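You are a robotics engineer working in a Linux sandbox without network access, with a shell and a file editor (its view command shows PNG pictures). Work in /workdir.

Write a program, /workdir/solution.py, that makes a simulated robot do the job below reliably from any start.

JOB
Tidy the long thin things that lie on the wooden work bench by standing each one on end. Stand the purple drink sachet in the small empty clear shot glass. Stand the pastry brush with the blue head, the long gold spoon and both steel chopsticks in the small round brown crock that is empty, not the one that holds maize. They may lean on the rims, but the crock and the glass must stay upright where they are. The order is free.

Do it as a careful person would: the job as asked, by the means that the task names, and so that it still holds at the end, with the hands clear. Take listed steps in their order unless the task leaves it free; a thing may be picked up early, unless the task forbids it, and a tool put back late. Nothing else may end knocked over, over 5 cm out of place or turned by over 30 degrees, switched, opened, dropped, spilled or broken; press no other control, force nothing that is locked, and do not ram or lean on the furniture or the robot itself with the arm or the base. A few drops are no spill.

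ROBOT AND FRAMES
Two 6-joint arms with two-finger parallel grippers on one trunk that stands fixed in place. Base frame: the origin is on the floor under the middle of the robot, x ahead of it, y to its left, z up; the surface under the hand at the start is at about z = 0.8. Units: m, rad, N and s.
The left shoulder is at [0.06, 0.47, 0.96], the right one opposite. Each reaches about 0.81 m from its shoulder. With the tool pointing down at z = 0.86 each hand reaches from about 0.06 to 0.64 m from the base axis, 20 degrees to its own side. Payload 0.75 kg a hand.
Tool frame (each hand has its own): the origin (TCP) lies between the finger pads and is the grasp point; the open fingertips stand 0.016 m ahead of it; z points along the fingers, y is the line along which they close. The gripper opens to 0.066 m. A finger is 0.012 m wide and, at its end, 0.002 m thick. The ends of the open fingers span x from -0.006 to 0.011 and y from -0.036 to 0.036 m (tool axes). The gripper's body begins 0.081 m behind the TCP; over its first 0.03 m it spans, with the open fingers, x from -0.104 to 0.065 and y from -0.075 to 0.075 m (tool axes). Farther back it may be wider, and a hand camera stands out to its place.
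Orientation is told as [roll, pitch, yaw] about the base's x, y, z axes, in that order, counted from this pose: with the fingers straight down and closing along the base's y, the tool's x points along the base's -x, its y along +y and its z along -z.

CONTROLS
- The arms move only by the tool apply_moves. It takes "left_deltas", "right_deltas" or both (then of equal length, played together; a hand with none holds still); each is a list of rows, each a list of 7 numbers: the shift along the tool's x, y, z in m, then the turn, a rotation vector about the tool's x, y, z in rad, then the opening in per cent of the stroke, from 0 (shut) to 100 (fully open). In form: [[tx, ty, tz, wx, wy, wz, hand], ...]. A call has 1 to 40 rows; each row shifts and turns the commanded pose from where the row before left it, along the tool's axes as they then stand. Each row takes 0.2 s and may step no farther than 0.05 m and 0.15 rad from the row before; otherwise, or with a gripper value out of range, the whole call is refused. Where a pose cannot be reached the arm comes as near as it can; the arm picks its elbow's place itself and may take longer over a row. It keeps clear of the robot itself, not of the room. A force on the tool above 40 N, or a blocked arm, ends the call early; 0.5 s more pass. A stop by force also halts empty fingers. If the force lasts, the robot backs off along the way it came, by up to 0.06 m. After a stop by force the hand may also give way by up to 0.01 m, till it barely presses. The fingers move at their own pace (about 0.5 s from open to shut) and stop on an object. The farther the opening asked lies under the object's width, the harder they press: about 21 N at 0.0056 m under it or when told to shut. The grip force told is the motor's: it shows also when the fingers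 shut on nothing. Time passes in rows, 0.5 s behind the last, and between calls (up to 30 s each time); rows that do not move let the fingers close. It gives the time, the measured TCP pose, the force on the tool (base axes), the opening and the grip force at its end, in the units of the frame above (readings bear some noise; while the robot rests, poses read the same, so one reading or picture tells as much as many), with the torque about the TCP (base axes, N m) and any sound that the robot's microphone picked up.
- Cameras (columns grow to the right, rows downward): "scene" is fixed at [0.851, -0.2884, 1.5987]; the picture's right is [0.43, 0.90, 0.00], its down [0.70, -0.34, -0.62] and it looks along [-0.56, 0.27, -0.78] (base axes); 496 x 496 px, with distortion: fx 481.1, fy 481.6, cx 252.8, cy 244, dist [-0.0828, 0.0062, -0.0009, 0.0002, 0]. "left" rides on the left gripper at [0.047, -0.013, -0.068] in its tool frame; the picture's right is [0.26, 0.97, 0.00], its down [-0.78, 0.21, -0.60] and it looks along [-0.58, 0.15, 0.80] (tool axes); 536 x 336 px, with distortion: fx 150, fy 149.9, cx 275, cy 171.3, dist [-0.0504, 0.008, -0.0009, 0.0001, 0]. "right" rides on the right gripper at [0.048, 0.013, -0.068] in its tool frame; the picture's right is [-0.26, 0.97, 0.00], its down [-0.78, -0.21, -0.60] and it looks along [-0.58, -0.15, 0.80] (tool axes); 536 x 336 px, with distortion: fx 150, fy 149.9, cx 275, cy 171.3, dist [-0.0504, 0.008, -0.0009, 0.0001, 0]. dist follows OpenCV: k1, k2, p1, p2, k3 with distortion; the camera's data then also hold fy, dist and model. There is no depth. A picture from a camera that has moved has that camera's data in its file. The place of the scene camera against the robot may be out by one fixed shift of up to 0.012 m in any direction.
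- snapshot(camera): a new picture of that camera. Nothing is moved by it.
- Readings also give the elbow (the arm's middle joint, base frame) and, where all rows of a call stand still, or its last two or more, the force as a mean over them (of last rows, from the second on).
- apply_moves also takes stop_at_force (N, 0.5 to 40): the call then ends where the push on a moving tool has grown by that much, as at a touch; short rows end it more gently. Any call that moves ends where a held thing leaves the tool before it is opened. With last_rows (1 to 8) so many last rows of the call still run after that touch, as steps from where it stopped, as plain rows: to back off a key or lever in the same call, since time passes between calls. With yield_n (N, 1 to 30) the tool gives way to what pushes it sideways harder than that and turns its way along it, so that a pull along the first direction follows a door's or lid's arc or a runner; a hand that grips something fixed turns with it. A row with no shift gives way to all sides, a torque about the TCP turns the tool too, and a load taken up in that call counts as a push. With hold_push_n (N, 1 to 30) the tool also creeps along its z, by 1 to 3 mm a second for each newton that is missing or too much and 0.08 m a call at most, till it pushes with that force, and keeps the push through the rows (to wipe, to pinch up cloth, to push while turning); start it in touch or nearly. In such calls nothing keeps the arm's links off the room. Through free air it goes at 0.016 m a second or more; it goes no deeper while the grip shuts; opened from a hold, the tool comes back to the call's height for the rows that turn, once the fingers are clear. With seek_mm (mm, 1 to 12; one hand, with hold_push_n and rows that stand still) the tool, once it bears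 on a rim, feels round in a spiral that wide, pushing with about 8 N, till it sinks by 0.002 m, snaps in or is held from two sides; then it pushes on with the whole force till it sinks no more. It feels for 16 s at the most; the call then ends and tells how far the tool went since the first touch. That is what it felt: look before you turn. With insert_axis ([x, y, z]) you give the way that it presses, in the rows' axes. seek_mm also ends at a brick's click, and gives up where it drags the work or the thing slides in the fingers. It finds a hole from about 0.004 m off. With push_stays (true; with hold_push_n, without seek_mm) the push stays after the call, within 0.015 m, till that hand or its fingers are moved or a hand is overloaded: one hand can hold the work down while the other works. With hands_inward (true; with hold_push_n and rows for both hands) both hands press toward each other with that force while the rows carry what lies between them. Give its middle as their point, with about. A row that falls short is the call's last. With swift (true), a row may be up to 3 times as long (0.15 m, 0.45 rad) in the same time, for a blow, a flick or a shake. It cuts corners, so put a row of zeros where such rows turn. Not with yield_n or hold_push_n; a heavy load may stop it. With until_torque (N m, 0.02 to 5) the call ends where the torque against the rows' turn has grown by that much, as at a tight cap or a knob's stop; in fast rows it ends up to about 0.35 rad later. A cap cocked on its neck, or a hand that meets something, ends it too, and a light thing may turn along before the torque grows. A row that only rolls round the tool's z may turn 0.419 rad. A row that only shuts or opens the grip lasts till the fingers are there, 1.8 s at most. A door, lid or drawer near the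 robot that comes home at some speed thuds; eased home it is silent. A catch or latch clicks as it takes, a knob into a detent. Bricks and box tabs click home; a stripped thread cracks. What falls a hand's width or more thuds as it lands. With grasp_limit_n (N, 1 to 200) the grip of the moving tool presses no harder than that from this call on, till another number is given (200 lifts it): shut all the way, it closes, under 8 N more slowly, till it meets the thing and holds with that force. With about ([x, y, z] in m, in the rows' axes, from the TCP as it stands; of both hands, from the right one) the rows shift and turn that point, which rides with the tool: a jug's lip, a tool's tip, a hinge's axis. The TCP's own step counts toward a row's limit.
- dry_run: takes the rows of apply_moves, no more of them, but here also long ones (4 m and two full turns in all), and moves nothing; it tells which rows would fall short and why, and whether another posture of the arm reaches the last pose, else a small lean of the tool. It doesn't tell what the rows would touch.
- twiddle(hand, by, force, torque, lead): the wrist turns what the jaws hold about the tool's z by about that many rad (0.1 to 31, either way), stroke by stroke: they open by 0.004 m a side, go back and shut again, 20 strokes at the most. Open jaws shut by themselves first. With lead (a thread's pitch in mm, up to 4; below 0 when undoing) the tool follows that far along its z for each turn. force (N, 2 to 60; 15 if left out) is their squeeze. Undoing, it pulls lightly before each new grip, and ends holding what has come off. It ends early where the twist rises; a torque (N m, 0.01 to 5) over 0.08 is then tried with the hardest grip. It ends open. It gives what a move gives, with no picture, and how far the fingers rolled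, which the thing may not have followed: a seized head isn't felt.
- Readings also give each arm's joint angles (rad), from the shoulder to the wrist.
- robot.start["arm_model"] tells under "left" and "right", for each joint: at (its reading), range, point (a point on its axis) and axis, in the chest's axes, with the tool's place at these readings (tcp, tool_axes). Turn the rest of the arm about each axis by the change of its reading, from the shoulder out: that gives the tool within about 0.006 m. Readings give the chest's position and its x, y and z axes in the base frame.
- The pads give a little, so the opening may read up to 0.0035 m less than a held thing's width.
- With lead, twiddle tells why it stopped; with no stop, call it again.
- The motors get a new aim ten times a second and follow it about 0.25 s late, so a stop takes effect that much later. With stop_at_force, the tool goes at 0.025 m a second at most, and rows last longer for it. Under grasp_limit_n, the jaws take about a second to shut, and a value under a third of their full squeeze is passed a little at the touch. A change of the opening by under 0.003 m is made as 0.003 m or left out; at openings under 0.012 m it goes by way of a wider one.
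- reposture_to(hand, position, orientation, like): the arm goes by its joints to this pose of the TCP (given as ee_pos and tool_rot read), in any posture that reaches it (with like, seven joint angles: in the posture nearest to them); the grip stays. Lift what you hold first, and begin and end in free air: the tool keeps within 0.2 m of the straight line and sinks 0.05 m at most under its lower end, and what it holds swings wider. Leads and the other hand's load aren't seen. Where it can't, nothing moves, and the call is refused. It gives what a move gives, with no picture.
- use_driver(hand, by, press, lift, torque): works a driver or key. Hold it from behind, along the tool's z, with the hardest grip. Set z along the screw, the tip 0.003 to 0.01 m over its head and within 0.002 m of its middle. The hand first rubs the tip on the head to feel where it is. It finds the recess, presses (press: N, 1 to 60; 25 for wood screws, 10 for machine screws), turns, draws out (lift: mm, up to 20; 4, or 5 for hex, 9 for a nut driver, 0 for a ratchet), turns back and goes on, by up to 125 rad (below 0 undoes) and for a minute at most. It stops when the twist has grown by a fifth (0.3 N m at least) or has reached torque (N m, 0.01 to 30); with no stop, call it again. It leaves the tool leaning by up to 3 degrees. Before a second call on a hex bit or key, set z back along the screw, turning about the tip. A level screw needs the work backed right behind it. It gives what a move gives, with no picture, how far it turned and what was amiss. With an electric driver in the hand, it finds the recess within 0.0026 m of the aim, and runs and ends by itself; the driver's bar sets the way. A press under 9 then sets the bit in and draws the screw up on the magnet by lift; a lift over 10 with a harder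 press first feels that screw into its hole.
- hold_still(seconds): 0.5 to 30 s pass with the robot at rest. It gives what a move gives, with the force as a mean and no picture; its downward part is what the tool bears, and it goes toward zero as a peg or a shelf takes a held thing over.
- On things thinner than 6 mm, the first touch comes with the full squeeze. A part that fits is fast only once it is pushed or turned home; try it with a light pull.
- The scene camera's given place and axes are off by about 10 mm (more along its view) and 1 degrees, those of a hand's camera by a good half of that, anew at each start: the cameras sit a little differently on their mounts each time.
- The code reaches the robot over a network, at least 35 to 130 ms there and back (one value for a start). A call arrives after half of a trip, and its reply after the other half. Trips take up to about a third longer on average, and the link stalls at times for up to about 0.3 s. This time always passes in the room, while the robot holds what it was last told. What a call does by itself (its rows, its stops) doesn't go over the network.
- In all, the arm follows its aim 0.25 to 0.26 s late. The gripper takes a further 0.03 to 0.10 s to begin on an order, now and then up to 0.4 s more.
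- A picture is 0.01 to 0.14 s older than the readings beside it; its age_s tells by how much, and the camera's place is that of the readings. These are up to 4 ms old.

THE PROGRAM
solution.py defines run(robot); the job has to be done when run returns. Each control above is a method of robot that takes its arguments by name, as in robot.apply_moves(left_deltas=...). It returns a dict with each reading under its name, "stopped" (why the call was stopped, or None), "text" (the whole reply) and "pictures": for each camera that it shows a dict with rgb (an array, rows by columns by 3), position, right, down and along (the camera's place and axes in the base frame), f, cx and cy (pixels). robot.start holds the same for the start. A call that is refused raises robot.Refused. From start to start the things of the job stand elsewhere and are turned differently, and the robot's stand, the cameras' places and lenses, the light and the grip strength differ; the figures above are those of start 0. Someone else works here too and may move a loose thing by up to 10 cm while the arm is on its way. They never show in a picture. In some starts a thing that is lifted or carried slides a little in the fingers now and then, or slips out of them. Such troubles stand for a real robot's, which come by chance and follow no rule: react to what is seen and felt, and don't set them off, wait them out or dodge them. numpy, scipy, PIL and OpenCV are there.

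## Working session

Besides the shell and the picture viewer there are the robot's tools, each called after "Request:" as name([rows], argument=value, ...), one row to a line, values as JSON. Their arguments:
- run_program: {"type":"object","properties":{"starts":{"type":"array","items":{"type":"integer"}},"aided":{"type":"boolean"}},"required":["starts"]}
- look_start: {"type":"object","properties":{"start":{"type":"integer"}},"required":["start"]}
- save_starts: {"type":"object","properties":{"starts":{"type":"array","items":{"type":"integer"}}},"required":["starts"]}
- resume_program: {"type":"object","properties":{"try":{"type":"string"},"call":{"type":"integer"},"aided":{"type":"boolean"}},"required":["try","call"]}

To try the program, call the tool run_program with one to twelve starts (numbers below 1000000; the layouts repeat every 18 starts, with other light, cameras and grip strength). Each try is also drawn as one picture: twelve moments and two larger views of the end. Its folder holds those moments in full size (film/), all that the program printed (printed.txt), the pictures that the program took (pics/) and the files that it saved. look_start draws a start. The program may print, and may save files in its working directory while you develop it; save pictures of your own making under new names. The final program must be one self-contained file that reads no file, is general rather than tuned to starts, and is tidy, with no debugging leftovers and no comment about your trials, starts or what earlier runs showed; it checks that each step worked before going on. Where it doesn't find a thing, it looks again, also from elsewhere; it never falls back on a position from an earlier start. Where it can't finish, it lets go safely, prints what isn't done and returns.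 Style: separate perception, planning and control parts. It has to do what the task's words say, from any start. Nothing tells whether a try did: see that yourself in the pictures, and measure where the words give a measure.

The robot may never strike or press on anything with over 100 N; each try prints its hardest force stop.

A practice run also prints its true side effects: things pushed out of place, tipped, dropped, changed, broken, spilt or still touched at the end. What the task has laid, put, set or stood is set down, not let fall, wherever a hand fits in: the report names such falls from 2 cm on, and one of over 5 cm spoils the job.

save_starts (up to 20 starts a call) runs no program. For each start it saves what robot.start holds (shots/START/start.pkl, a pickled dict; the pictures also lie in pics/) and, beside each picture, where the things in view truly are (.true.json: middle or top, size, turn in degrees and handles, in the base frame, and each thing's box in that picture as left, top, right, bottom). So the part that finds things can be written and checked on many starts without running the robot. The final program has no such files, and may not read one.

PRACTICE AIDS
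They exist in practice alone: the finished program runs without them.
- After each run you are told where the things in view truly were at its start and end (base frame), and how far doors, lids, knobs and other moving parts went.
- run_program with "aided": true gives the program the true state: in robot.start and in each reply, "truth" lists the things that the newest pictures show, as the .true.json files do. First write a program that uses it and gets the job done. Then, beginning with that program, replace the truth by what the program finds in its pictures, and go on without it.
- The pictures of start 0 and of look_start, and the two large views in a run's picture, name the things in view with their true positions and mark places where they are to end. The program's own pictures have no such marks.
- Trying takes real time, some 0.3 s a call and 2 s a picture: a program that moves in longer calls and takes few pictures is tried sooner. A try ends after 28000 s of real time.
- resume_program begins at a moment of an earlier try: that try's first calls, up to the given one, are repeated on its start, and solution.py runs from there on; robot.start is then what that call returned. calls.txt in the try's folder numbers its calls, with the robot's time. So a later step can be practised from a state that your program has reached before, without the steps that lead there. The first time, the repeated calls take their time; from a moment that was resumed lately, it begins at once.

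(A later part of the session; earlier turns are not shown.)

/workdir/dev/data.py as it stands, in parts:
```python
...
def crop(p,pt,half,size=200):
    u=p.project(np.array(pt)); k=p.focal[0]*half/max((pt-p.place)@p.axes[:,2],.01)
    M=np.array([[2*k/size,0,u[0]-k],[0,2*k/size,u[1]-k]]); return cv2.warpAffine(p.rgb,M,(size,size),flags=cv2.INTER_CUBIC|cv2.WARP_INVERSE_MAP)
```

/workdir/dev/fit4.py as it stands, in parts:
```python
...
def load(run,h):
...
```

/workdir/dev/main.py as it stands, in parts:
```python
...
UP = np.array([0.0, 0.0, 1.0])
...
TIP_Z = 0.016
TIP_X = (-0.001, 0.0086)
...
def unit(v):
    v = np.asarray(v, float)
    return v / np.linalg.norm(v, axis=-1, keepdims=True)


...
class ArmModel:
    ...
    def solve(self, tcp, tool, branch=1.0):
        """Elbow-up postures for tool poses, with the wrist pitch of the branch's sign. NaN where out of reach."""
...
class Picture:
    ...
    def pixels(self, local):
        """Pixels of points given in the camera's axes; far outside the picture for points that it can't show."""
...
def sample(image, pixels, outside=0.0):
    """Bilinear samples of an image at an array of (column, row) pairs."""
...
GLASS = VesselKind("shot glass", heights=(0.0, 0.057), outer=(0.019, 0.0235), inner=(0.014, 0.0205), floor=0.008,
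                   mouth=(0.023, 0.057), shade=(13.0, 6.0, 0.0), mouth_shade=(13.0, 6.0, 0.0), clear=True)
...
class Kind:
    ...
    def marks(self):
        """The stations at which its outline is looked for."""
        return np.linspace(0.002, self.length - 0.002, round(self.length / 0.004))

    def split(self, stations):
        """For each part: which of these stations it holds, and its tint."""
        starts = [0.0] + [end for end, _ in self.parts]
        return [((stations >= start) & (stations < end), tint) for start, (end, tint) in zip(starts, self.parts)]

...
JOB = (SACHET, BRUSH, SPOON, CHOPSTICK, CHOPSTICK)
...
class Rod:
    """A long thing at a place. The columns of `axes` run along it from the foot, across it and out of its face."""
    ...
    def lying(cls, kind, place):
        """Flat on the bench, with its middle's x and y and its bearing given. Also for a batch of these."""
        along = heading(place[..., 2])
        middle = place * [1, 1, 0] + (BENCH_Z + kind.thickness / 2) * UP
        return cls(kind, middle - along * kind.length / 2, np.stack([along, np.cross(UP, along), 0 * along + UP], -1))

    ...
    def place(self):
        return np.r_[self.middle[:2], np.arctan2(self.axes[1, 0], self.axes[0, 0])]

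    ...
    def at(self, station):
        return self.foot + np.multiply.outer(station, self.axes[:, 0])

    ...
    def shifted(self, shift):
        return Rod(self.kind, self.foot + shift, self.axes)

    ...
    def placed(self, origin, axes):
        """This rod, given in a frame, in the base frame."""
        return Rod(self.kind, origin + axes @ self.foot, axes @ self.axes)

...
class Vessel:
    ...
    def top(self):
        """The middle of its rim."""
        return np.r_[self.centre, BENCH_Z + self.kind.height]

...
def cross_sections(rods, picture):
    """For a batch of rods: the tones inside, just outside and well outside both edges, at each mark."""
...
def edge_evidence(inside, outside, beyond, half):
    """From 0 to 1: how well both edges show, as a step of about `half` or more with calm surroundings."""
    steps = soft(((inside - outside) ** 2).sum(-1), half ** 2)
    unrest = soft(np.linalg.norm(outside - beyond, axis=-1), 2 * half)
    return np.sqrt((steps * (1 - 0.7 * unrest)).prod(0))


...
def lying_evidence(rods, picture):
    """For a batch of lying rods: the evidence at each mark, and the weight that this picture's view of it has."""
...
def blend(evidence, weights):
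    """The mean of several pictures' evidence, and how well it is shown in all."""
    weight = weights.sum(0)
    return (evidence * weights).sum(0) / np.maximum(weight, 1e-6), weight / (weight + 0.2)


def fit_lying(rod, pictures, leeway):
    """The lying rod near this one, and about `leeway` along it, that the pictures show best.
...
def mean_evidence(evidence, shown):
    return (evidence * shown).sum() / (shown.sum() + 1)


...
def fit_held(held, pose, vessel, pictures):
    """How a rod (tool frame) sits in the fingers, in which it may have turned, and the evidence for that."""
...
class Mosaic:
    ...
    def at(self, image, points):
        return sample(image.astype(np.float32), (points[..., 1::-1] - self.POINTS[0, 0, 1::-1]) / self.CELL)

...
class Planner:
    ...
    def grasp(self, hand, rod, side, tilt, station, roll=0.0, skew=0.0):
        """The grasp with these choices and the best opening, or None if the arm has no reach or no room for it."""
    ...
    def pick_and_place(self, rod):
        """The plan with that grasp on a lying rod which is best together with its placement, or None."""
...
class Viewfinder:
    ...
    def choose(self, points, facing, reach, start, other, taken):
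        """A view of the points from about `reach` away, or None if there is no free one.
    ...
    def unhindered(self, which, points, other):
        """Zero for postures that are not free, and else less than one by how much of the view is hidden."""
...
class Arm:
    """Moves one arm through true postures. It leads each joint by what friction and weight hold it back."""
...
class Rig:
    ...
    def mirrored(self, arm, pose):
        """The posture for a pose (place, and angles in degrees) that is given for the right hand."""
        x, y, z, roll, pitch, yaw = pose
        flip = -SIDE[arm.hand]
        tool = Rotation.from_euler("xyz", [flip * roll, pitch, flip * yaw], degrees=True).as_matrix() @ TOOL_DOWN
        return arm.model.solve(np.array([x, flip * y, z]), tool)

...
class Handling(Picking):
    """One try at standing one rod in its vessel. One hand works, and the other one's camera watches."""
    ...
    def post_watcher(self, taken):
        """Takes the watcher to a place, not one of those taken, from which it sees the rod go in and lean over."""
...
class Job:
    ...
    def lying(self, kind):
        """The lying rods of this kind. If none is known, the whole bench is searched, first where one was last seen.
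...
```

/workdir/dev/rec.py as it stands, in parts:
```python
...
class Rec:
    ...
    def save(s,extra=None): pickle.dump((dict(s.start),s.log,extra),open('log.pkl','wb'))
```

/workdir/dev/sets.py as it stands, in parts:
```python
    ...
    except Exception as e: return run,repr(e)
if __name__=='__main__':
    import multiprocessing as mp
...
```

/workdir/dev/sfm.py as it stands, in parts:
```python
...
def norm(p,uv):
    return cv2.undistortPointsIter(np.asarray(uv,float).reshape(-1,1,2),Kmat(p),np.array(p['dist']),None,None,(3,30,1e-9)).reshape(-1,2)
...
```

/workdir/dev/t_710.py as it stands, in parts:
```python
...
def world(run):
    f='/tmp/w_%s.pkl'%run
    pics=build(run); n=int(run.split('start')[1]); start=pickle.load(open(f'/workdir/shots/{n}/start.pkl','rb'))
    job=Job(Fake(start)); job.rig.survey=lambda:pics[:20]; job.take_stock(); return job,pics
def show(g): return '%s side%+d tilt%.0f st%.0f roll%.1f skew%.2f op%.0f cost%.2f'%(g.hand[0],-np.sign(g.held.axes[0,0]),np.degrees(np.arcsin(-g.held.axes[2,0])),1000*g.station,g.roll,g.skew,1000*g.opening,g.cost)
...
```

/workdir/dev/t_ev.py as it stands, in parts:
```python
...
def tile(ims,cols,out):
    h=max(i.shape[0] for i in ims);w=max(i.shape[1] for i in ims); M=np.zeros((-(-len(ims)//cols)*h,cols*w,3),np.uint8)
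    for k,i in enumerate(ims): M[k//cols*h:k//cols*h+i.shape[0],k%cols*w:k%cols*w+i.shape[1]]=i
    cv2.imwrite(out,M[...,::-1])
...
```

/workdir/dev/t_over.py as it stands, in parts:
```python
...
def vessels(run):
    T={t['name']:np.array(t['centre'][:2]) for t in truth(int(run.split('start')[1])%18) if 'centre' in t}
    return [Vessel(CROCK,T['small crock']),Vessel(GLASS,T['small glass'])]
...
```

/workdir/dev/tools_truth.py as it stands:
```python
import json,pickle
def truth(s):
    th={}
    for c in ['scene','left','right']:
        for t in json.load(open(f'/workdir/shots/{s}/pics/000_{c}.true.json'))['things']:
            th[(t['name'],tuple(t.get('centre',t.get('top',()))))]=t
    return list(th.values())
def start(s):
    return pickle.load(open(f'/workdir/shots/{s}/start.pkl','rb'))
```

```bash
cd /workdir && sed -n 118,238p src/p4_see.py; cat > dev/t_804.py <<'E'
from t_710 import *
job,pics=world('045_start804'); W=job.world; rig=job.rig; P=rig.planner
print([v.centre for v in W.vessels.values()])
g=W.vessels[GLASS]
for p in pics[20:42]: print(p.call,p.hand,p.place,'%.2f'%np.linalg.norm(p.place-g.top))
r=W.lying[0]; plan=P.pick_and_place(r); W.lying.remove(r); print(show(plan.grasp),plan.stand.axes,plan.cost)
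h=Handling(rig,plan.grasp,False,plan.stand)
arm=h.arm; tcp,tool=plan.grasp.pose; q=arm.model.solve(tcp+.045*UP,tool)
Arm.posture=property(lambda a:q if a is arm else rig.mirrored(a,rig.REST))
got=[]; rig.post=lambda *a:got.append(a); h.post_watcher([]); w,points,facing,reach,busy,taken=got[0]
V=rig.viewfinders[w.hand]; print(len(V.places)); v=V.choose(points,facing,reach,w.posture,busy,[]); print(v.place,facing)
rays=points-V.places[:,None]; shown=(sample(V.open,V.picture.pixels(rays@V.axes))>.5).mean(1); sight=unit(rays.mean(1)); d=np.linalg.norm(rays,axis=-1).mean(1)
for lo,hi in((.1,.2),(.2,.25),(.25,.3),(.3,.35),(.35,.4),(.4,.5),(.5,.7)):
    k=np.nonzero((d>lo)&(d<hi)&(shown==1))[0][:1500]
    if not len(k): print(lo,0); continue
    u=V.unhindered(k,points,busy); al=np.abs(sight[k]@facing); b=np.argmax(u*(.35+al))
    print(lo,len(k),'free',(u>0).sum(),'best unh %.2f align %.2f'%(u[b],al[b]),V.places[k[b]])
E
cd dev && OMP_NUM_THREADS=1 python t_804.py
```

```text
def has_moved(vessel, picture):
    """Whether the picture shows the vessel much better elsewhere than in its place."""
    elsewhere = vessel_candidates(vessel.kind, [picture], vessel.centre - 0.12, vessel.centre + 0.12)[0][1]
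    return elsewhere > fit_vessel(vessel, [picture])[1] + 0.22


def cross_sections(rods, picture):
    """For a batch of rods: the tones inside, just outside and well outside both edges, at each mark."""
    kind, along = rods.kind, rods.axes[..., 0]
    points = rods.foot[:, None] + kind.marks[:, None] * along[:, None]
    side = unit(np.cross(along, rods.foot - picture.place))
    seen = np.abs(np.einsum("ni,nij->nj", side, rods.axes))
    half = np.hypot(seen[:, 1:2] * kind.half_width(kind.marks), seen[:, 2:] * kind.thickness / 2)
    pixels = picture.project(points)
    step = (picture.project(points + 0.001 * side[:, None]) - pixels) / 0.001
    scale = np.maximum(np.linalg.norm(step, axis=-1), 1e-6)
    edge = np.maximum(half * scale, 1.2)
    offsets = np.multiply.outer([-1, 1], np.add.outer([-1.2, 1.2, 3.6], edge) / scale).swapaxes(0, 1)
    return sample(picture.tones, pixels + offsets[..., None] * step, np.nan)


def edge_evidence(inside, outside, beyond, half):
    """From 0 to 1: how well both edges show, as a step of about `half` or more with calm surroundings."""
    steps = soft(((inside - outside) ** 2).sum(-1), half ** 2)
    unrest = soft(np.linalg.norm(outside - beyond, axis=-1), 2 * half)
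    return np.sqrt((steps * (1 - 0.7 * unrest)).prod(0))


def tinted(steps, tint, glare):
    """From -1 to 1: how well steps in tone agree with a tint. Glare hides redness, and leaves gold merely pale."""
    least = glare * np.clip(1.5 + steps @ (8, 0, 2), 1.5, 2.0) - 1.0 if tint[1] else -1.0
    return np.clip(steps @ tint, least, 1.0)


def view_weights(points, picture):
    """How much a picture's view of points on the bench counts: most if it is near and steep."""
    back = picture.place - points
    return np.minimum(0.25 / np.linalg.norm(back, axis=-1), 1.0) ** 3 * unit(back)[..., 2]


def lying_evidence(rods, picture):
    """For a batch of lying rods: the evidence at each mark, and the weight that this picture's view of it has."""
    kind = rods.kind
    inside, outside, beyond = cross_sections(rods, picture)
    evidence = edge_evidence(inside, outside, beyond, 0.08)
    points = rods.foot[0] + kind.marks[:, None] * rods.axes[0, :, 0]
    for part, tint in kind.split(kind.marks):
        if tint:
            evidence[:, part] *= tinted(inside - beyond, tint, picture.glare(points)).min(0).clip(0.0)[:, part]
    return np.nan_to_num(evidence), np.isfinite(evidence) * view_weights(points, picture)


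def blend(evidence, weights):
    """The mean of several pictures' evidence, and how well it is shown in all."""
    weight = weights.sum(0)
    return (evidence * weights).sum(0) / np.maximum(weight, 1e-6), weight / (weight + 0.2)


def fit_lying(rod, pictures, leeway):
    """The lying rod near this one, and about `leeway` along it, that the pictures show best.

    With it come the evidence at each of its marks and how well each is shown. For these, each picture may show it
    a little to the side, as the calibration isn't exact.
    """
    kind = rod.kind
    line = rod.at(kind.marks)
    near = sorted(pictures, key=lambda picture: -view_weights(line, picture) @ picture.shows(line))[:6]

    def moved(changes):
        return Rod.lying(kind, rod.place + changes @ (rod.axes.T * [[1], [1], [2 / kind.length]]))

    def judge(changes, misses):
        return np.stack([lying_evidence(moved(changes + miss), picture) for picture, miss in zip(near, misses)], 1)

    def score(changes, misses):
        evidence, shown = blend(*judge(changes, misses))
        return (shown * (evidence - 0.2)).mean(1)

    exact, aside = np.zeros((len(near), 3)), np.outer(np.linspace(-0.002, 0.002, 9), [0, 1, 0])
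    best = search(lambda changes: score(changes, exact), np.zeros(3), [leeway, 0.003, 0.003], 6, 80)[0][:1]
    misses = aside[judge(best + aside, exact).prod(0).sum(-1).argmax(1)]
    best = search(lambda changes: score(changes, misses), best, [leeway, 0.0003, 0.0003], 3, 50)[0][:1]
    evidence, shown = blend(*judge(best, misses))
    return moved(best[0]), evidence[0], shown[0]


def mean_evidence(evidence, shown):
    return (evidence * shown).sum() / (shown.sum() + 1)


def fit_newcomer(rod, centre, normal, ranges, pictures, counts):
    """Finds a rod that the second of two pictures from one place shows and the first doesn't. Gives the evidence too.

    It is this rod, turned about the normal through the centre and shifted sideways, both within the ranges.
    `counts` tells of points whether they can be expected to show.
    """
    sideways = unit(np.cross(normal, rod.axes[:, 0]))

    def moved(changes):
        angle, shift = np.clip(changes, -np.array(ranges), ranges).T
        turns = turn(np.outer(angle, normal))
        return Rod(rod.kind, centre + np.outer(shift, sideways) + apply(turns, rod.foot - centre), turns @ rod.axes)

    def judge(changes):
        rods = moved(changes)
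        before, after = (cross_sections(rods, picture) for picture in pictures)
        evidence = np.minimum(edge_evidence(*(after - before), 0.2), edge_evidence(*after[[0, 1, 1]], 0.17))
        points = rods.foot[:, None] + rod.kind.marks[:, None] * rods.axes[:, None, :, 0]
        return np.nan_to_num(evidence), np.isfinite(evidence) & counts(points)

    def score(changes):
        evidence, shown = judge(changes)
        return (shown * (evidence - 0.3)).sum(1) - ((changes / ranges) ** 2).sum(1)

    grid = level_grid(np.arange(-ranges[0], ranges[0], 0.012), np.arange(-ranges[1], ranges[1], 0.001), 0.0)[..., :2]
    scores = np.array([score(row) for row in grid])
    best = search(score, grid[tuple(peaks(scores, 3, 6).T)], [0.008, 0.0006], 5, 80)[0][:1]
    found = moved(best)
    return Rod(rod.kind, found.foot[0], found.axes[0]), mean_evidence(*judge(best))


[array([0.42 , 0.028]), array([ 0.541, -0.175])]
61 right [ 0.367 -0.148  0.916] 0.19
70 left [0.642 0.379 1.088] 0.61
75 left [0.642 0.379 1.088] 0.61
78 left [0.642 0.379 1.088] 0.61
80 left [0.642 0.379 1.088] 0.61
86 left [0.642 0.379 1.088] 0.61
89 left [0.642 0.379 1.088] 0.61
93 right [ 0.297 -0.123  1.021] 0.30
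95 right [ 0.302 -0.301  1.004] 0.31
97 right [ 0.267 -0.176  0.901] 0.28
100 right [ 0.506 -0.208  1.057] 0.21
102 right [ 0.506 -0.076  1.045] 0.22
104 right [ 0.456 -0.345  1.034] 0.26
107 right [ 0.456 -0.269  1.04 ] 0.22
109 right [ 0.515 -0.154  1.089] 0.23
111 right [ 0.459 -0.012  1.022] 0.25
115 right [ 0.489 -0.218  0.918] 0.09
122 left [0.51  0.037 1.018] 0.27
126 left [0.51  0.037 1.018] 0.27
128 left [0.51  0.037 1.018] 0.27
133 left [0.51  0.037 1.018] 0.27
137 left [0.51  0.037 1.018] 0.27
r side+1 tilt10 st110 roll0.0 skew0.00 op46 cost0.02 [[ 0.223  0.5   -0.837]
 [-0.129  0.866  0.483]
 [ 0.966  0.     0.257]] 0.37555777047080546
40321
[0.635 0.386 1.067] [0.5   0.866 0.   ]
0.1 18 free 0 best unh 0.00 align 0.60 [ 0.501 -0.017  0.99 ]
0.2 103 free 0 best unh 0.00 align 0.32 [ 0.456 -0.053  1.02 ]
0.25 337 free 6 best unh 0.11 align 0.88 [0.598 0.093 1.001]
0.3 613 free 83 best unh 0.11 align 0.85 [0.589 0.14  1.026]
0.35 953 free 417 best unh 0.26 align 0.68 [0.439 0.196 0.872]
0.4 1500 free 1146 best unh 0.54 align 0.90 [0.603 0.277 0.983]
0.5 1500 free 1326 best unh 1.00 align 0.91 [0.625 0.459 0.994]
```

```bash
cd /workdir && cat > solution.py <<'E'
import numpy as np
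def run(robot):
    r=robot.start; print({k:r[k] for k in('right_ee_pos','right_tool_rot','right_opening','right_ft_force') if k in r})
    for c in('right','scene'):
        r = robot.snapshot(camera=c)
    for t in r.get('truth',[]):
        if 'sachet' in t['name']: print({k:v for k,v in t.items() if k!='box'})
E
python - <<'E'
from PIL import Image,ImageDraw
names=['070_left','075_left','078_left','080_left','086_left','089_left']
im=Image.new('RGB',(500*3,500*2))
for i,n in enumerate(names):
    a=Image.open(f'/workdir/runs/045_start804/pics/{n}.png').convert('RGB').crop((295,60,395,160)).resize((500,500),Image.BICUBIC); ImageDraw.Draw(a).text((4,4),n,fill='red'); im.paste(a,(500*(i%3),500*(i//3)))
im.save('/tmp/a.png')
E
```

```text
(no output)
```

Request:
resume_program(try="045_start804", call=68, aided=true)

```text
start 804: the program ran to its end; ended at 150 s after 2 calls; force stops 0; side effects: stick is still touched; picture: runs/047_start804/film.png
truly, at the start (base frame, m): drink sachet middle [0.362, -0.177, 0.804], turned -141.0 degrees; shot top [0.542, -0.181, 0.808], turned 99.0 degrees; pastry brush middle [0.474, -0.362, 0.806], turned -129.0 degrees; long spoon middle [0.438, 0.361, 0.802], turned -35.0 degrees; steel chopstick middle [0.45, -0.23, 0.802], turned -180.0 degrees; steel chopstick middle [0.46, 0.25, 0.802], turned -180.0 degrees; small crock middle [0.422, 0.025, 0.851], turned 55.0 degrees; rice wine bowl middle [0.63, 0.142, 0.823], turned 90.0 degrees; small glass middle [0.542, -0.18, 0.828], turned 99.0 degrees; steel cup middle [0.655, 0.01, 0.839], turned 90.0 degrees; soybean measuring cup middle [0.635, 0.27, 0.85], turned -90.0 degrees; tea cup middle [0.675, -0.08, 0.833], turned 90.0 degrees
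truly, at the end (base frame, m): drink sachet middle [0.564, -0.194, 0.931], turned 147.0 degrees; shot top [0.542, -0.181, 0.808], turned 99.0 degrees; pastry brush middle [0.474, -0.362, 0.806], turned -129.0 degrees; long spoon middle [0.438, 0.361, 0.802], turned -35.0 degrees; steel chopstick middle [0.45, -0.23, 0.802], turned -180.0 degrees; steel chopstick middle [0.46, 0.25, 0.802], turned -180.0 degrees; small glass middle [0.542, -0.18, 0.828], turned 99.0 degrees; stone mortar middle [0.665, -0.22, 0.843], turned 90.0 degrees; tea cup middle [0.675, -0.08, 0.833], turned 90.0 degrees; soybean measuring cup middle [0.635, 0.27, 0.85], turned -90.0 degrees; wooden pestle middle [0.715, -0.335, 0.895], turned 90.0 degrees; garlic clove middle [0.604, -0.375, 0.81], turned 90.0 degrees; side dish plate middle [0.62, -0.375, 0.81], turned 90.0 degrees; garlic clove middle [0.628, -0.375, 0.81], turned 90.0 degrees; steel cup middle [0.655, 0.01, 0.839], turned 90.0 degrees; small crock middle [0.422, 0.025, 0.851], turned 55.0 degrees
truly, parts that move: hand vacuum power button slides from 0 (shut) to 2 (open) mm: -0 at the start, -0 to -0 on the way, -0 at the end
{'right_ee_pos': [0.5512, -0.1788, 0.9294], 'right_tool_rot': [-0.101, -1.236, -0.404], 'right_opening': 0.0199, 'right_ft_force': [1.7, 0.6, -3.7]}
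{'name': 'drink sachet', 'centre': [0.564, -0.194, 0.931], 'size': [0.125, 0.022, 0.008], 'yaw': 147.0, 'tilt': 79, 'foot_top_z': [0.869, 0.993]}
```

View /tmp/a.png

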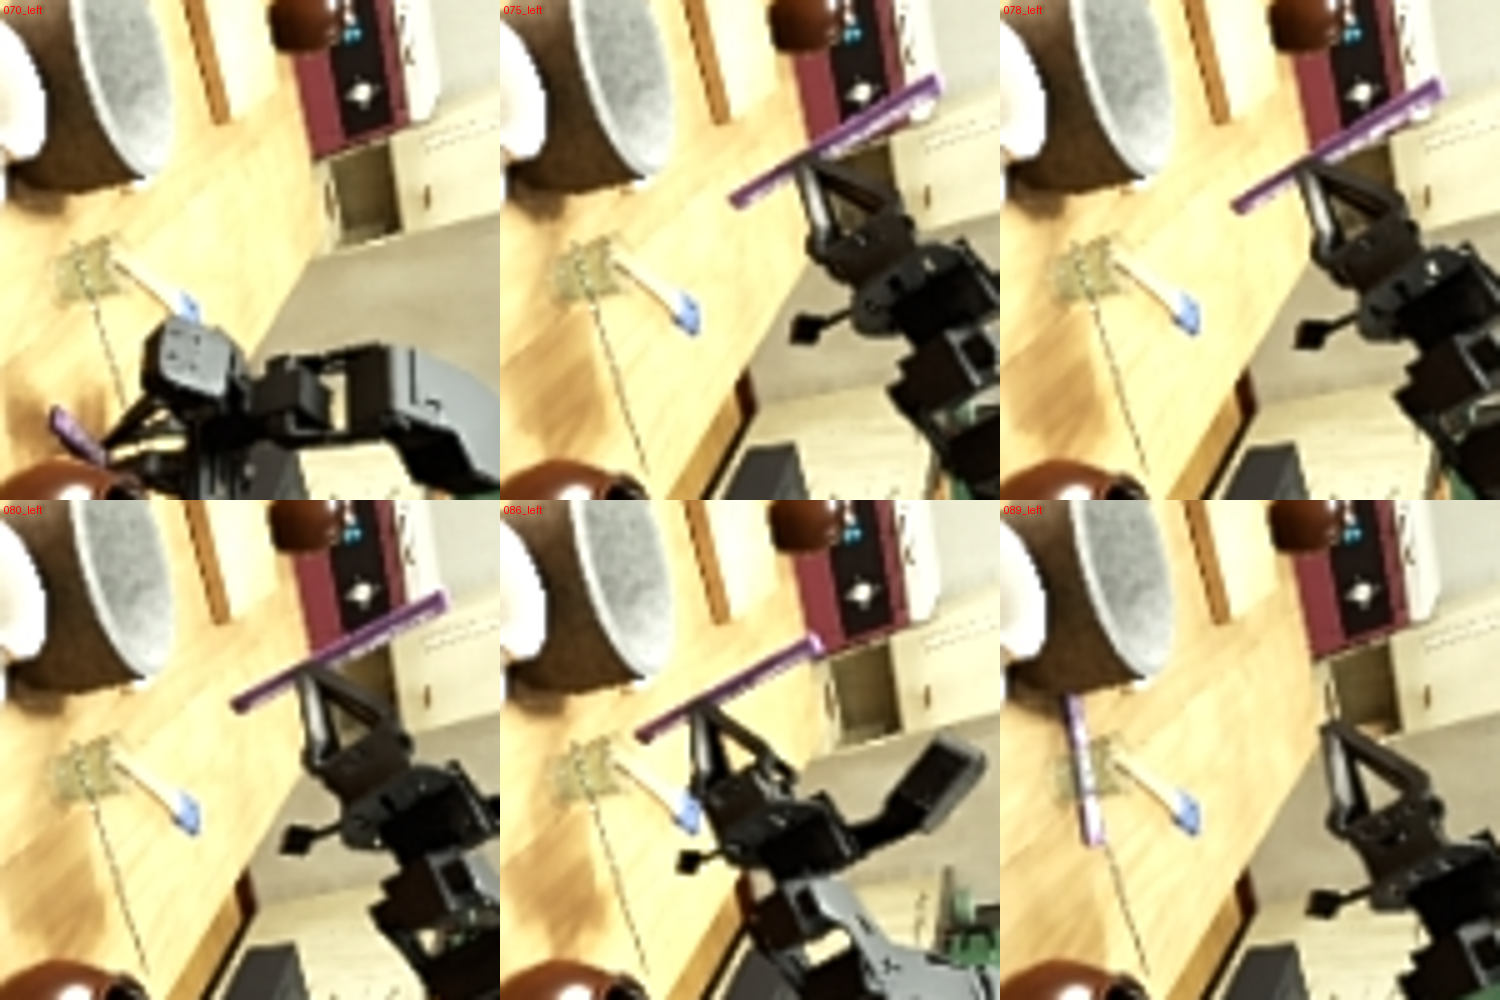

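```bash
cd /workdir && cat > dev/t_804b.py <<'E'
from t_710 import *
job,pics=world('045_start804'); W=job.world; r=W.lying[0]; print('survey',r.place,np.degrees(r.place[2]))
p=pics[20]
for s in np.arange(-.1,.101,.01):
    rod,e,sh=fit_lying(r.shifted(s*r.axes[:,0]),[p],0.0); print('%.2f %.2f'%(s,mean_evidence(e,sh)),rod.place,''.join('%d'%min(9,10*x) if w>.2 else '.' for x,w in zip(e,sh)))
E
cd dev && OMP_NUM_THREADS=1 python t_804b.py; cat ../src/p2_cam.py | sed -n 1,130p
```

```text
survey [ 0.363 -0.174  0.692] 39.65472191329191
-0.10 0.00 [ 0.286 -0.238  0.692] ...............................
-0.09 0.00 [ 0.291 -0.228  0.786] ...............................
-0.08 0.00 [ 0.297 -0.22   0.807] .............................00
-0.07 0.00 [ 0.306 -0.215  0.8  ] ..........................00000
-0.06 0.07 [ 0.319 -0.215  0.75 ] ......................000000007
-0.05 0.24 [ 0.326 -0.209  0.747] ....................00000009666
-0.04 0.26 [ 0.331 -0.199  0.655] .................00000000666665
-0.03 0.34 [ 0.339 -0.193  0.661] ...............0000000966666555
-0.02 0.33 [ 0.347 -0.186  0.649] ............0000000066666555555
-0.01 0.37 [ 0.355 -0.18   0.65 ] ..........000000076666655555544
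-0.00 0.36 [ 0.363 -0.174  0.651] .......000000006666655555554555
0.01 0.39 [ 0.371 -0.168  0.652] .....00000005666665555554445555
0.02 0.39 [ 0.379 -0.162  0.663] ..00000000666665555555444555555
0.03 0.41 [ 0.386 -0.156  0.678] 0000000566666554445444445555565
0.04 0.46 [ 0.394 -0.149  0.675] 0000076666554554444445555556555
0.05 0.49 [ 0.402 -0.143  0.68 ] 0036666655444444444555556555565
0.06 0.55 [ 0.41  -0.137  0.683] 7667655555444544555565555566566
0.07 0.49 [ 0.417 -0.13   0.693] 5665544444444454555555556556400
0.08 0.45 [ 0.426 -0.124  0.696] 5555555444455555565555556600000
0.09 0.41 [ 0.433 -0.118  0.714] 5555444455555565555655640000000
0.10 0.37 [ 0.441 -0.111  0.721] 5545555555555555565570000000000

# ----------------------------------------------------------------------------------------------------------------
# Perception: cameras and their calibration
# ----------------------------------------------------------------------------------------------------------------

def clipping(values):
    """Zero for colour values well under full scale, and one for those that are cut off at it."""
    return np.clip((values - np.float32(232)) / 21, 0.0, 1.0)


def unclipped(rgb):
    """A picture whose cut-off red and green are made up as they would be on wood, but so that white stays paler."""
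    red, green, blue = cv2.split(rgb.astype(np.float32))
    green += clipping(green) * np.clip(1.33 * blue - green, 0.0, 45.0)
    red += clipping(red) * np.clip(1.12 * green - red, 0.0, 70.0)
    return cv2.merge([red, green, blue])


class Picture:
    """One picture with its camera. `place` and `axes` are the told pose until the calibration corrects them."""

    def __init__(self, data, hand, posture):
        self.rgb = np.ascontiguousarray(data["rgb"], np.uint8)
        self.hand, self.posture = hand, posture
        self.told_place = self.place = np.array(data["position"], float)
        axes = np.array([data["right"], data["down"], data["along"]], float).T
        self.told_axes = self.axes = Rotation.from_matrix(axes).as_matrix()
        self.focal = np.array([data["f"], data.get("fy", data["f"])], float)
        self.centre = np.array([data["cx"], data["cy"]], float) - 0.5
        self.dist = np.array(data.get("dist", np.zeros(5)), float)
        self.free = np.ones(self.rgb.shape[:2], bool)

    @cached_property
    def tones(self):
        """Log brightness, redness and blueness of each pixel, less the bench's. NaN where the own fingers are."""
        red, green, blue = cv2.split(cv2.GaussianBlur(np.log(unclipped(self.rgb) + 20), (0, 0), 0.6))
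        tones = cv2.merge([(red + green + blue) / 3, 2.5 * (red - green), 2 * blue - red - green])
        tones[~self.free] = np.nan
        spots = level_grid(np.arange(0.36, 0.6, 0.01), np.arange(-0.6, 0.6, 0.01), BENCH_Z).reshape(-1, 3)
        spots = spots[self.shows(spots)]
        spots = spots[np.argsort(np.linalg.norm(spots - self.place, axis=1))[:900]]
        values = sample(tones, self.project(spots), np.nan) if len(spots) else tones[self.free]
        return tones - np.nanmedian(values, 0)

    def glare(self, points):
        """One where red is cut off at these points, so that their redness is unknown, and zero where it isn't."""
        return clipping(sample(self.rgb, self.project(points))[..., 0])

    def blank(self, points, radius):
        """Takes what lies within a radius of these points out of the picture."""
        local = (points - self.place) @ self.axes
        sizes = self.focal[0] * radius / np.maximum(local[:, 2], 0.02)
        free = self.free.astype(np.uint8)
        for (column, row), size in zip(self.pixels(local), sizes):
            cv2.circle(free, (round(column), round(row)), round(size), 0, -1)
        self.free = free > 0

    def shows(self, points):
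        return sample(self.free.astype(np.float32), self.project(points)) > 0.99

    def pixels(self, local):
        """Pixels of points given in the camera's axes; far outside the picture for points that it can't show."""
        depth = np.maximum(local[..., 2], 1e-6)
        x, y = local[..., 0] / depth, local[..., 1] / depth
        r2 = x * x + y * y
        k1, k2, p1, p2, k3 = self.dist
        corner = 1.5 * ((np.array(self.rgb.shape[1::-1]) / 2 / self.focal) ** 2).sum()
        hidden = (r2 > corner) | (local[..., 2] < 0.005)
        r2 = np.minimum(r2, corner)
        gain = 1 + r2 * (k1 + r2 * (k2 + r2 * k3))
        bent = np.stack([x * gain + 2 * p1 * x * y + p2 * (r2 + 2 * x * x),
                         y * gain + p1 * (r2 + 2 * y * y) + 2 * p2 * x * y], -1)
        return np.where(hidden[..., None], -1e4, bent * self.focal + self.centre)

    def project(self, points):
        return self.pixels((points - self.place) @ self.axes)

    def local_rays(self, pixels):
        matrix = np.array([[self.focal[0], 0, self.centre[0]], [0, self.focal[1], self.centre[1]], [0, 0, 1]])
        flat = cv2.undistortPointsIter(np.asarray(pixels, float).reshape(-1, 1, 2), matrix, self.dist, None, None,
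                                       (cv2.TERM_CRITERIA_COUNT, 20, 0)).reshape(-1, 2)
        return unit(np.c_[flat, np.ones(len(flat))])


def sample(image, pixels, outside=0.0):
    """Bilinear samples of an image at an array of (column, row) pairs."""
    flat = pixels.reshape(-1, 2).astype(np.float32)
    width = 1024
    padded = np.zeros((-(-len(flat) // width) * width, 2), np.float32)
    padded[:len(flat)] = flat
    values = cv2.remap(image, padded.reshape(-1, width, 2), None, cv2.INTER_LINEAR,
                       borderMode=cv2.BORDER_CONSTANT, borderValue=(outside,) * 4)
    return values.reshape((-1,) + image.shape[2:])[:len(flat)].reshape(pixels.shape[:-1] + image.shape[2:])


def finger_distance(pictures):
    """Signed distance in pixels to the open fingers' outline: the part that stays dark in one hand's pictures."""
    zoom = 3
    bright = np.percentile([p.rgb.max(2) for p in pictures], 85, axis=0).astype(np.float32)
    low, high = np.percentile(bright[90:220, 170:380], [8, 75])
    big = cv2.resize(bright, None, fx=zoom, fy=zoom, interpolation=cv2.INTER_CUBIC)
    parts, _ = ndimage.label(big < (low + high) / 2)
    large = np.flatnonzero(np.bincount(parts.ravel()) > 0.01 * parts.size)
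    fingers = np.isin(parts, large[large > 0])
    distance = np.where(fingers, 0.5 - ndimage.distance_transform_edt(fingers),
                        ndimage.distance_transform_edt(~fingers) - 0.5) / zoom
    return cv2.resize(distance.astype(np.float32), bright.shape[::-1], interpolation=cv2.INTER_AREA)


def keypoints(picture):
    """Rays (camera axes) and descriptors of a picture's SIFT points."""
    grey = cv2.resize(cv2.cvtColor(picture.rgb, cv2.COLOR_RGB2GRAY), None, fx=2, fy=2, interpolation=cv2.INTER_CUBIC)
    mask = cv2.resize(cv2.erode(picture.free.astype(np.uint8), np.ones((7, 7), np.uint8)), grey.shape[::-1])
    points, descriptors = cv2.SIFT_create(contrastThreshold=0.015).detectAndCompute(grey, mask)
    if descriptors is None:
        return np.zeros((0, 3)), np.zeros((0, 128), np.float32)
    small = np.array([p.size < 16 for p in points])
    pixels = (np.array([p.pt for p in points]) - 0.75) / 2
    return picture.local_rays(pixels[small]), np.sqrt(descriptors / descriptors.sum(1, keepdims=True))[small]


def match_keypoints(first, second, keys_a, keys_b, gate):
    """Pairs of rays that look alike and lie within `gate` rad of each other's epipolar plane."""
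    (rays_a, looks_a), (rays_b, looks_b) = keys_a, keys_b
    if min(len(rays_a), len(rays_b)) < 10 or np.linalg.norm(second.place - first.place) < 0.02:
        return np.zeros((0, 3)), np.zeros((0, 3))
    a, b = (rays_a @ first.axes.T).astype(np.float32), (rays_b @ second.axes.T).astype(np.float32)
    base = unit(second.place - first.place).astype(np.float32)
    normals = unit(np.cross(base, a)).astype(np.float32)
    likeness = looks_a @ looks_b.T
```

```bash
cd /workdir && cat > dev/t_along.py <<'E'
from sets import *
K={k.name:k for k in JOB}
aims,helds=[],[]
for f in sorted(glob.glob('/workdir/runs/0[2-4]*/log.pkl')):
    try: st,log,X=pickle.load(open(f,'rb'))
    except Exception as e: print(f,repr(e)[:80]); continue
    run=f.split('/')[-2]
    for e in X['ev']:
        if e[0]=='aim':
            _,i,tr,r,rod,pics=e; rod.kind=K[rod.kind.name]; aims.append((run,i,tr,rod,pics[0]))
        if e[0]=='held':
            _,i,tr,r,held,pose,vessel,pics=e; held.kind=K[held.kind.name]; vessel.kind=held.kind.home; helds.append((run,i,tr,held,pose,vessel,pics))
print(len(aims),len(helds)); pickle.dump(aims,open('/tmp/aims.pkl','wb')); pickle.dump(helds,open('/tmp/helds.pkl','wb'))
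def along(tr,rod):
    c=[np.array(t['centre'])-rod.middle for t in tr or [] if t['name']==rod.kind.name]
    if not c: return np.nan
    c=min(c,key=np.linalg.norm); return c@rod.axes[:,0] if np.linalg.norm(np.cross(c,rod.axes[:,0]))<.02 else np.nan
a=np.array([along(x[2],x[3]) for x in aims]); print('aim along',np.nanpercentile(a,[0,1,10,50,90,99,100])*1000,np.isnan(a).sum())
for k in K.values():
    a=np.array([along(x[2],x[3].placed(*x[4])) for x in helds if x[3].kind==k]); print(k.name,len(a),np.nanpercentile(a,[0,1,10,50,90,99,100])*1000,np.isnan(a).sum())
d=[np.linalg.norm(x[6][0].place-x[5].top) for x in helds]; print('watcher distance',np.percentile(d,[0,10,50,90,97,100]))
E
cd dev && OMP_NUM_THREADS=1 python t_along.py; sed -n '/^def search/,/^def /p' ../src/p1_kin.py
```

```text
134 305
aim along [-49.979 -10.049  -5.435   0.481   5.59    8.293   9.378] 2
drink sachet 63 [-3.684 -3.368 -2.112  0.916  4.668  5.819  6.256] 4
pastry brush 60 [-3.828 -3.228 -2.013  1.361  3.272  4.817  5.128] 0
long spoon 68 [-3.816 -3.688 -0.238  1.793  4.224  8.034  8.263] 0
steel chopstick 114 [-4.684 -3.698 -2.377  0.189  2.579  8.414  8.889] 0
watcher distance [0.182 0.2   0.228 0.35  0.525 0.597]
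def search(score, starts, spread, rounds=6, count=150):
    """The best few parameter sets and their scores, by a random search that narrows from round to round."""
    best, random = np.atleast_2d(starts), np.random.default_rng(0)
    for step in range(rounds):
        trials = best[random.integers(len(best), size=count)]
        trials = np.concatenate([best, trials + 0.6 ** step * np.asarray(spread) * random.normal(size=trials.shape)])
        scores = score(trials)
        order = np.argsort(-scores)[:6]
        best = trials[order]
    return best, scores[order]


class ArmModel:
    """Closed-form kinematics of one arm, for any batch of postures.

    A posture holds six angles: waist bearing, upper arm dip, elbow bend, forearm roll, wrist pitch, wrist roll.
    """

    JOINTS = [0, 1, 3, 4, 5, 6]
    WRIST_TO_TOOL = np.array([[0.0, 0.0, 1.0], [0.0, 1.0, 0.0], [-1.0, 0.0, 0.0]])

    def __init__(self, model, chest_place, chest_axes):
        points = np.array(model["point"])[self.JOINTS] @ chest_axes + chest_place
        axes = np.array(model["axis"])[self.JOINTS] @ chest_axes
        tcp = np.array(model["tcp"]) @ chest_axes + chest_place
        tool = (np.array(model["tool_axes"]) @ chest_axes).T
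        self.shoulder, elbow, wrist = points[1], points[2], points[4]
        self.upper = np.linalg.norm(elbow - self.shoulder)
        self.fore = np.linalg.norm(wrist - elbow)
        self.hand = np.linalg.norm(tcp - wrist)
        readings = np.array(model["at"])[self.JOINTS]
        posture = self.solve(tcp, tool, np.sign(readings[4]))
        self.sign = np.sign((self.joint_axes(posture)[1] * axes).sum(1))
        self.zero = posture - self.sign * readings
        self.limits = np.sort(self.zero[:, None] + self.sign[:, None] * np.array(model["range"])[self.JOINTS], 1)

    def posture(self, readings):
        return self.zero + self.sign * np.array(readings)[self.JOINTS]

    def readings(self, posture):
        return np.insert(self.sign * (posture - self.zero), 2, 0.0)

    def limit_stretch(self, q):
        """If this posture is a stretched one, takes its bend as the end of the elbow's range."""
        if self.limits[2, 0] < q[2] < STRETCHED:
            self.limits[2, 0] = q[2]

    def frames(self, q):
        """Elbow, wrist and TCP places, and the axes of the forearm and of the tool."""
        waist = about(2, q[..., 0])
        forearm = waist @ about(1, q[..., 1] + q[..., 2])
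        elbow = self.shoulder + self.upper * (waist @ about(1, q[..., 1]))[..., 0]
        wrist = elbow + self.fore * forearm[..., 0]
        tool = forearm @ about(0, q[..., 3]) @ about(1, q[..., 4]) @ about(0, q[..., 5]) @ self.WRIST_TO_TOOL
        return elbow, wrist, wrist + self.hand * tool[..., 2], forearm, tool

    def pose(self, q):
        _, _, tcp, _, tool = self.frames(q)
        return tcp, tool

    def joint_axes(self, q):
        """A point on each joint's axis, and the axis."""
        elbow, wrist, _, forearm, tool = self.frames(q)
        shoulder = np.broadcast_to(self.shoulder, wrist.shape)
        pitch = (forearm @ about(0, q[..., 3]))[..., 1]
        waist = np.broadcast_to(UP, wrist.shape)
        axes = [waist, forearm[..., 1], forearm[..., 1], forearm[..., 0], pitch, tool[..., 2]]
        return np.stack([shoulder, shoulder, elbow, wrist, wrist, wrist], -2), np.stack(axes, -2)

    def solve(self, tcp, tool, branch=1.0):
        """Elbow-up postures for tool poses, with the wrist pitch of the branch's sign. NaN where out of reach."""
        reach = tcp - self.hand * tool[..., 2] - self.shoulder
        length = np.linalg.norm(reach, axis=-1)
        bearing = np.arctan2(reach[..., 1], reach[..., 0])
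        cosine = (length ** 2 - self.upper ** 2 - self.fore ** 2) / (2 * self.upper * self.fore)
        bend = np.arccos(np.where(np.abs(cosine) <= 1.0, cosine, np.nan))
        dip = -np.arcsin(reach[..., 2] / length)
        dip = dip - np.arctan2(self.fore * np.sin(bend), self.upper + self.fore * np.cos(bend))
        forearm = about(2, bearing) @ about(1, dip + bend)
        m = np.swapaxes(forearm, -1, -2) @ tool @ self.WRIST_TO_TOOL.T
        pitch = branch * np.arccos(np.clip(m[..., 0, 0], -1.0, 1.0))
        fore_roll = np.arctan2(branch * m[..., 1, 0], -branch * m[..., 2, 0])
        wrist_roll = np.arctan2(branch * m[..., 0, 1], branch * m[..., 0, 2])
        return np.stack([bearing, dip, bend, fore_roll, pitch, wrist_roll], -1)
```

```bash
cd /workdir && cat > dev/t_along2.py <<'E'
from sets import *
import multiprocessing as mp
aims=pickle.load(open('/tmp/aims.pkl','rb')); helds=pickle.load(open('/tmp/helds.pkl','rb'))
S=np.arange(-.112,.113,.004)
def along(tr,rod):
    c=[np.array(t['centre'])-rod.middle for t in tr or [] if t['name']==rod.kind.name]
    if not c: return np.nan
    c=min(c,key=np.linalg.norm); return c@rod.axes[:,0] if np.linalg.norm(np.cross(c,rod.axes[:,0]))<.02 else np.nan
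def slid(rod): return Rod(rod.kind,rod.at(S),np.tile(rod.axes,(len(S),1,1)))
D=(None,-.015,.015,-.025,.025,-.04,.04,-.07,.07,-.095,.095)
def fa(i):
    run,n,tr,rod,p=aims[i]; a=along(tr,rod); out=[]
    if not abs(a)<.02: return out
    for d in D:
        r0=rod if d is None else rod.shifted((a-d)*rod.axes[:,0])
        r,e,sh=fit_lying(r0,[p],0.); E,W=blend(*np.array(lying_evidence(slid(r),p))[:,None])
        out.append(('aim',i,rod.kind.name,d,mean_evidence(e,sh),E,W))
    return out
def fh(i):
    run,n,tr,held,pose,v,pics=helds[i]; a=along(tr,held.placed(*pose)); out=[]
    if not abs(a)<.02: return out
    over=held.placed(*pose).foot[2]>v.top[2]
    for d in D if over else D[:1]:
        h0=held if d is None else held.shifted((a-d)*held.axes[:,0])
        h,m=fit_held(h0,pose,v,pics); rods=slid(h.placed(*pose))
        before,after=(cross_sections(rods,p) for p in pics)
        E=np.minimum(edge_evidence(*(after-before),.2),edge_evidence(*after[[0,1,1]],.17))
        pts=rods.foot[:,None]+h.kind.marks[:,None]*rods.axes[:,None,:,0]
        tips=pose[0]+pose[1]@held.at((np.array([np.mean(TIP_X),0,TIP_Z])-held.foot)@held.axes[:,0])
        out.append(('held' if over else 'in',i,held.kind.name,d,m,np.nan_to_num(E),np.isfinite(E)&(np.linalg.norm(pts-tips,axis=-1)>.015)&(pts[...,2]>v.top[2])))
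    return out
if __name__=='__main__':
    with mp.Pool(2) as p: R=sum(p.map(fa,range(len(aims)),4)+p.map(fh,range(len(helds)),4),[])
    pickle.dump(R,open('/tmp/along.pkl','wb')); print(len(R))
E
cd dev && time OMP_NUM_THREADS=1 python t_along2.py; cat > t_along3.py <<'E'
from sets import *
R=pickle.load(open('/tmp/along.pkl','rb')); S=np.arange(-.112,.113,.004); K={k.name:k for k in JOB}
for level in (.2,.3):
  for what,thr in(('aim',.3),('held',.25),('in',.25)):
    for name in K:
        line='%s %.1f %-6s'%(what,level,name[-6:])
        for d in (None,.015,.025,.04,.07,.095):
            g=[]
            for w,i,n,dd,m,E,W in R:
                if w!=what or n!=name or (dd and abs(dd))!=d or m<thr: continue
                sc=(W*(E-level)).sum(1); g.append(sc.max()-sc[np.abs(S)<.009].max())
            if g: line+=' | %s n%d '%(d,len(g))+' '.join('%.1f'%x for x in np.percentile(g,[90,97,100] if d is None else [0,10,50]))
        print(line)
E
python t_along3.py
```

```text
3512
aim 0.2 sachet | None n27 0.0 0.0 0.0 | 0.015 n54 0.0 0.0 0.4 | 0.025 n54 0.0 0.5 1.0 | 0.04 n54 0.2 0.9 2.0 | 0.07 n25 0.1 1.2 3.6 | 0.095 n20 0.0 0.7 4.4
aim 0.2  brush | None n26 0.3 0.5 1.0 | 0.015 n52 0.0 0.0 0.2 | 0.025 n52 0.0 0.0 1.1 | 0.04 n52 0.0 0.3 1.9 | 0.07 n46 0.0 0.2 2.7 | 0.095 n24 0.0 0.0 1.0
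aim 0.2  spoon | None n26 0.2 0.4 0.6 | 0.015 n52 0.0 0.0 0.4 | 0.025 n52 0.0 0.0 1.4 | 0.04 n51 0.0 1.3 3.6 | 0.07 n51 0.6 2.4 5.9 | 0.095 n39 0.3 1.5 6.6
aim 0.2 pstick | None n51 0.0 0.1 0.3 | 0.015 n102 0.0 0.0 0.4 | 0.025 n102 0.0 0.3 1.2 | 0.04 n102 0.0 0.7 2.2 | 0.07 n99 0.0 1.5 3.6 | 0.095 n95 0.0 1.6 4.6
held 0.2 sachet | None n35 0.0 0.0 0.0 | 0.015 n70 0.0 0.0 0.4 | 0.025 n70 0.0 0.2 1.3 | 0.04 n70 0.1 0.6 1.4 | 0.07 n64 0.0 0.0 3.2 | 0.095 n51 0.0 0.0 4.7
held 0.2  brush | None n36 0.8 1.3 1.7 | 0.015 n72 0.0 0.0 0.1 | 0.025 n72 0.0 0.0 0.9 | 0.04 n72 0.0 0.0 1.3 | 0.07 n61 0.0 0.0 1.0 | 0.095 n58 0.0 0.0 0.7
held 0.2  spoon | None n43 0.0 0.2 0.6 | 0.015 n80 0.0 0.0 1.3 | 0.025 n78 0.0 0.0 1.8 | 0.04 n72 0.0 0.1 2.9 | 0.07 n69 0.0 0.0 3.4 | 0.095 n68 0.0 0.0 3.6
held 0.2 pstick | None n63 0.3 0.6 2.3 | 0.015 n126 0.0 0.0 0.6 | 0.025 n126 0.0 0.0 1.7 | 0.04 n126 0.0 0.3 2.2 | 0.07 n126 0.0 0.3 3.3 | 0.095 n126 0.0 0.5 4.7
in 0.2 sachet | None n24 0.0 0.0 0.1
in 0.2  brush | None n24 0.2 0.9 1.0
in 0.2  spoon | None n25 0.1 0.4 0.5
in 0.2 pstick | None n51 0.0 0.3 2.1
aim 0.3 sachet | None n27 0.0 0.0 0.0 | 0.015 n54 0.0 0.0 0.4 | 0.025 n54 0.0 0.5 1.0 | 0.04 n54 0.2 0.8 2.0 | 0.07 n25 0.0 1.1 2.6 | 0.095 n20 0.0 0.3 2.8
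aim 0.3  brush | None n26 0.2 0.4 0.7 | 0.015 n52 0.0 0.0 0.2 | 0.025 n52 0.0 0.0 0.8 | 0.04 n52 0.0 0.2 1.5 | 0.07 n46 0.0 0.1 2.3 | 0.095 n24 0.0 0.0 0.6
aim 0.3  spoon | None n26 0.2 1.1 2.4 | 0.015 n52 0.0 0.0 0.6 | 0.025 n52 0.0 0.0 1.7 | 0.04 n51 0.0 1.3 3.4 | 0.07 n51 0.6 2.4 5.7 | 0.095 n39 0.0 1.5 5.4
aim 0.3 pstick | None n51 0.0 0.0 0.3 | 0.015 n102 0.0 0.0 0.5 | 0.025 n102 0.0 0.3 1.1 | 0.04 n102 0.0 0.7 2.1 | 0.07 n99 0.0 1.5 3.8 | 0.095 n95 0.0 1.5 5.1
held 0.3 sachet | None n35 0.0 0.0 0.0 | 0.015 n70 0.0 0.0 0.3 | 0.025 n70 0.0 0.4 1.3 | 0.04 n70 0.0 0.8 1.6 | 0.07 n64 0.0 0.0 2.9 | 0.095 n51 0.0 0.0 4.3
held 0.3  brush | None n36 0.5 1.0 1.2 | 0.015 n72 0.0 0.0 0.1 | 0.025 n72 0.0 0.0 1.0 | 0.04 n72 0.0 0.0 1.4 | 0.07 n61 0.0 0.0 1.3 | 0.095 n58 0.0 0.0 1.0
held 0.3  spoon | None n43 0.0 0.4 0.5 | 0.015 n80 0.0 0.0 1.0 | 0.025 n78 0.0 0.0 1.8 | 0.04 n72 0.0 0.1 2.7 | 0.07 n69 0.0 0.0 3.3 | 0.095 n68 0.0 0.0 3.4
held 0.3 pstick | None n63 0.1 0.5 3.6 | 0.015 n126 0.0 0.0 0.6 | 0.025 n126 0.0 0.1 1.6 | 0.04 n126 0.0 0.4 1.8 | 0.07 n126 0.0 0.5 2.8 | 0.095 n126 0.0 0.7 3.4
in 0.3 sachet | None n24 0.0 0.0 0.0
in 0.3  brush | None n24 0.2 0.9 1.0
in 0.3  spoon | None n25 0.1 0.4 0.4
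in 0.3 pstick | None n51 0.0 0.4 1.2
real	2m42.592s
user	4m40.521s
sys	0m2.463s
```

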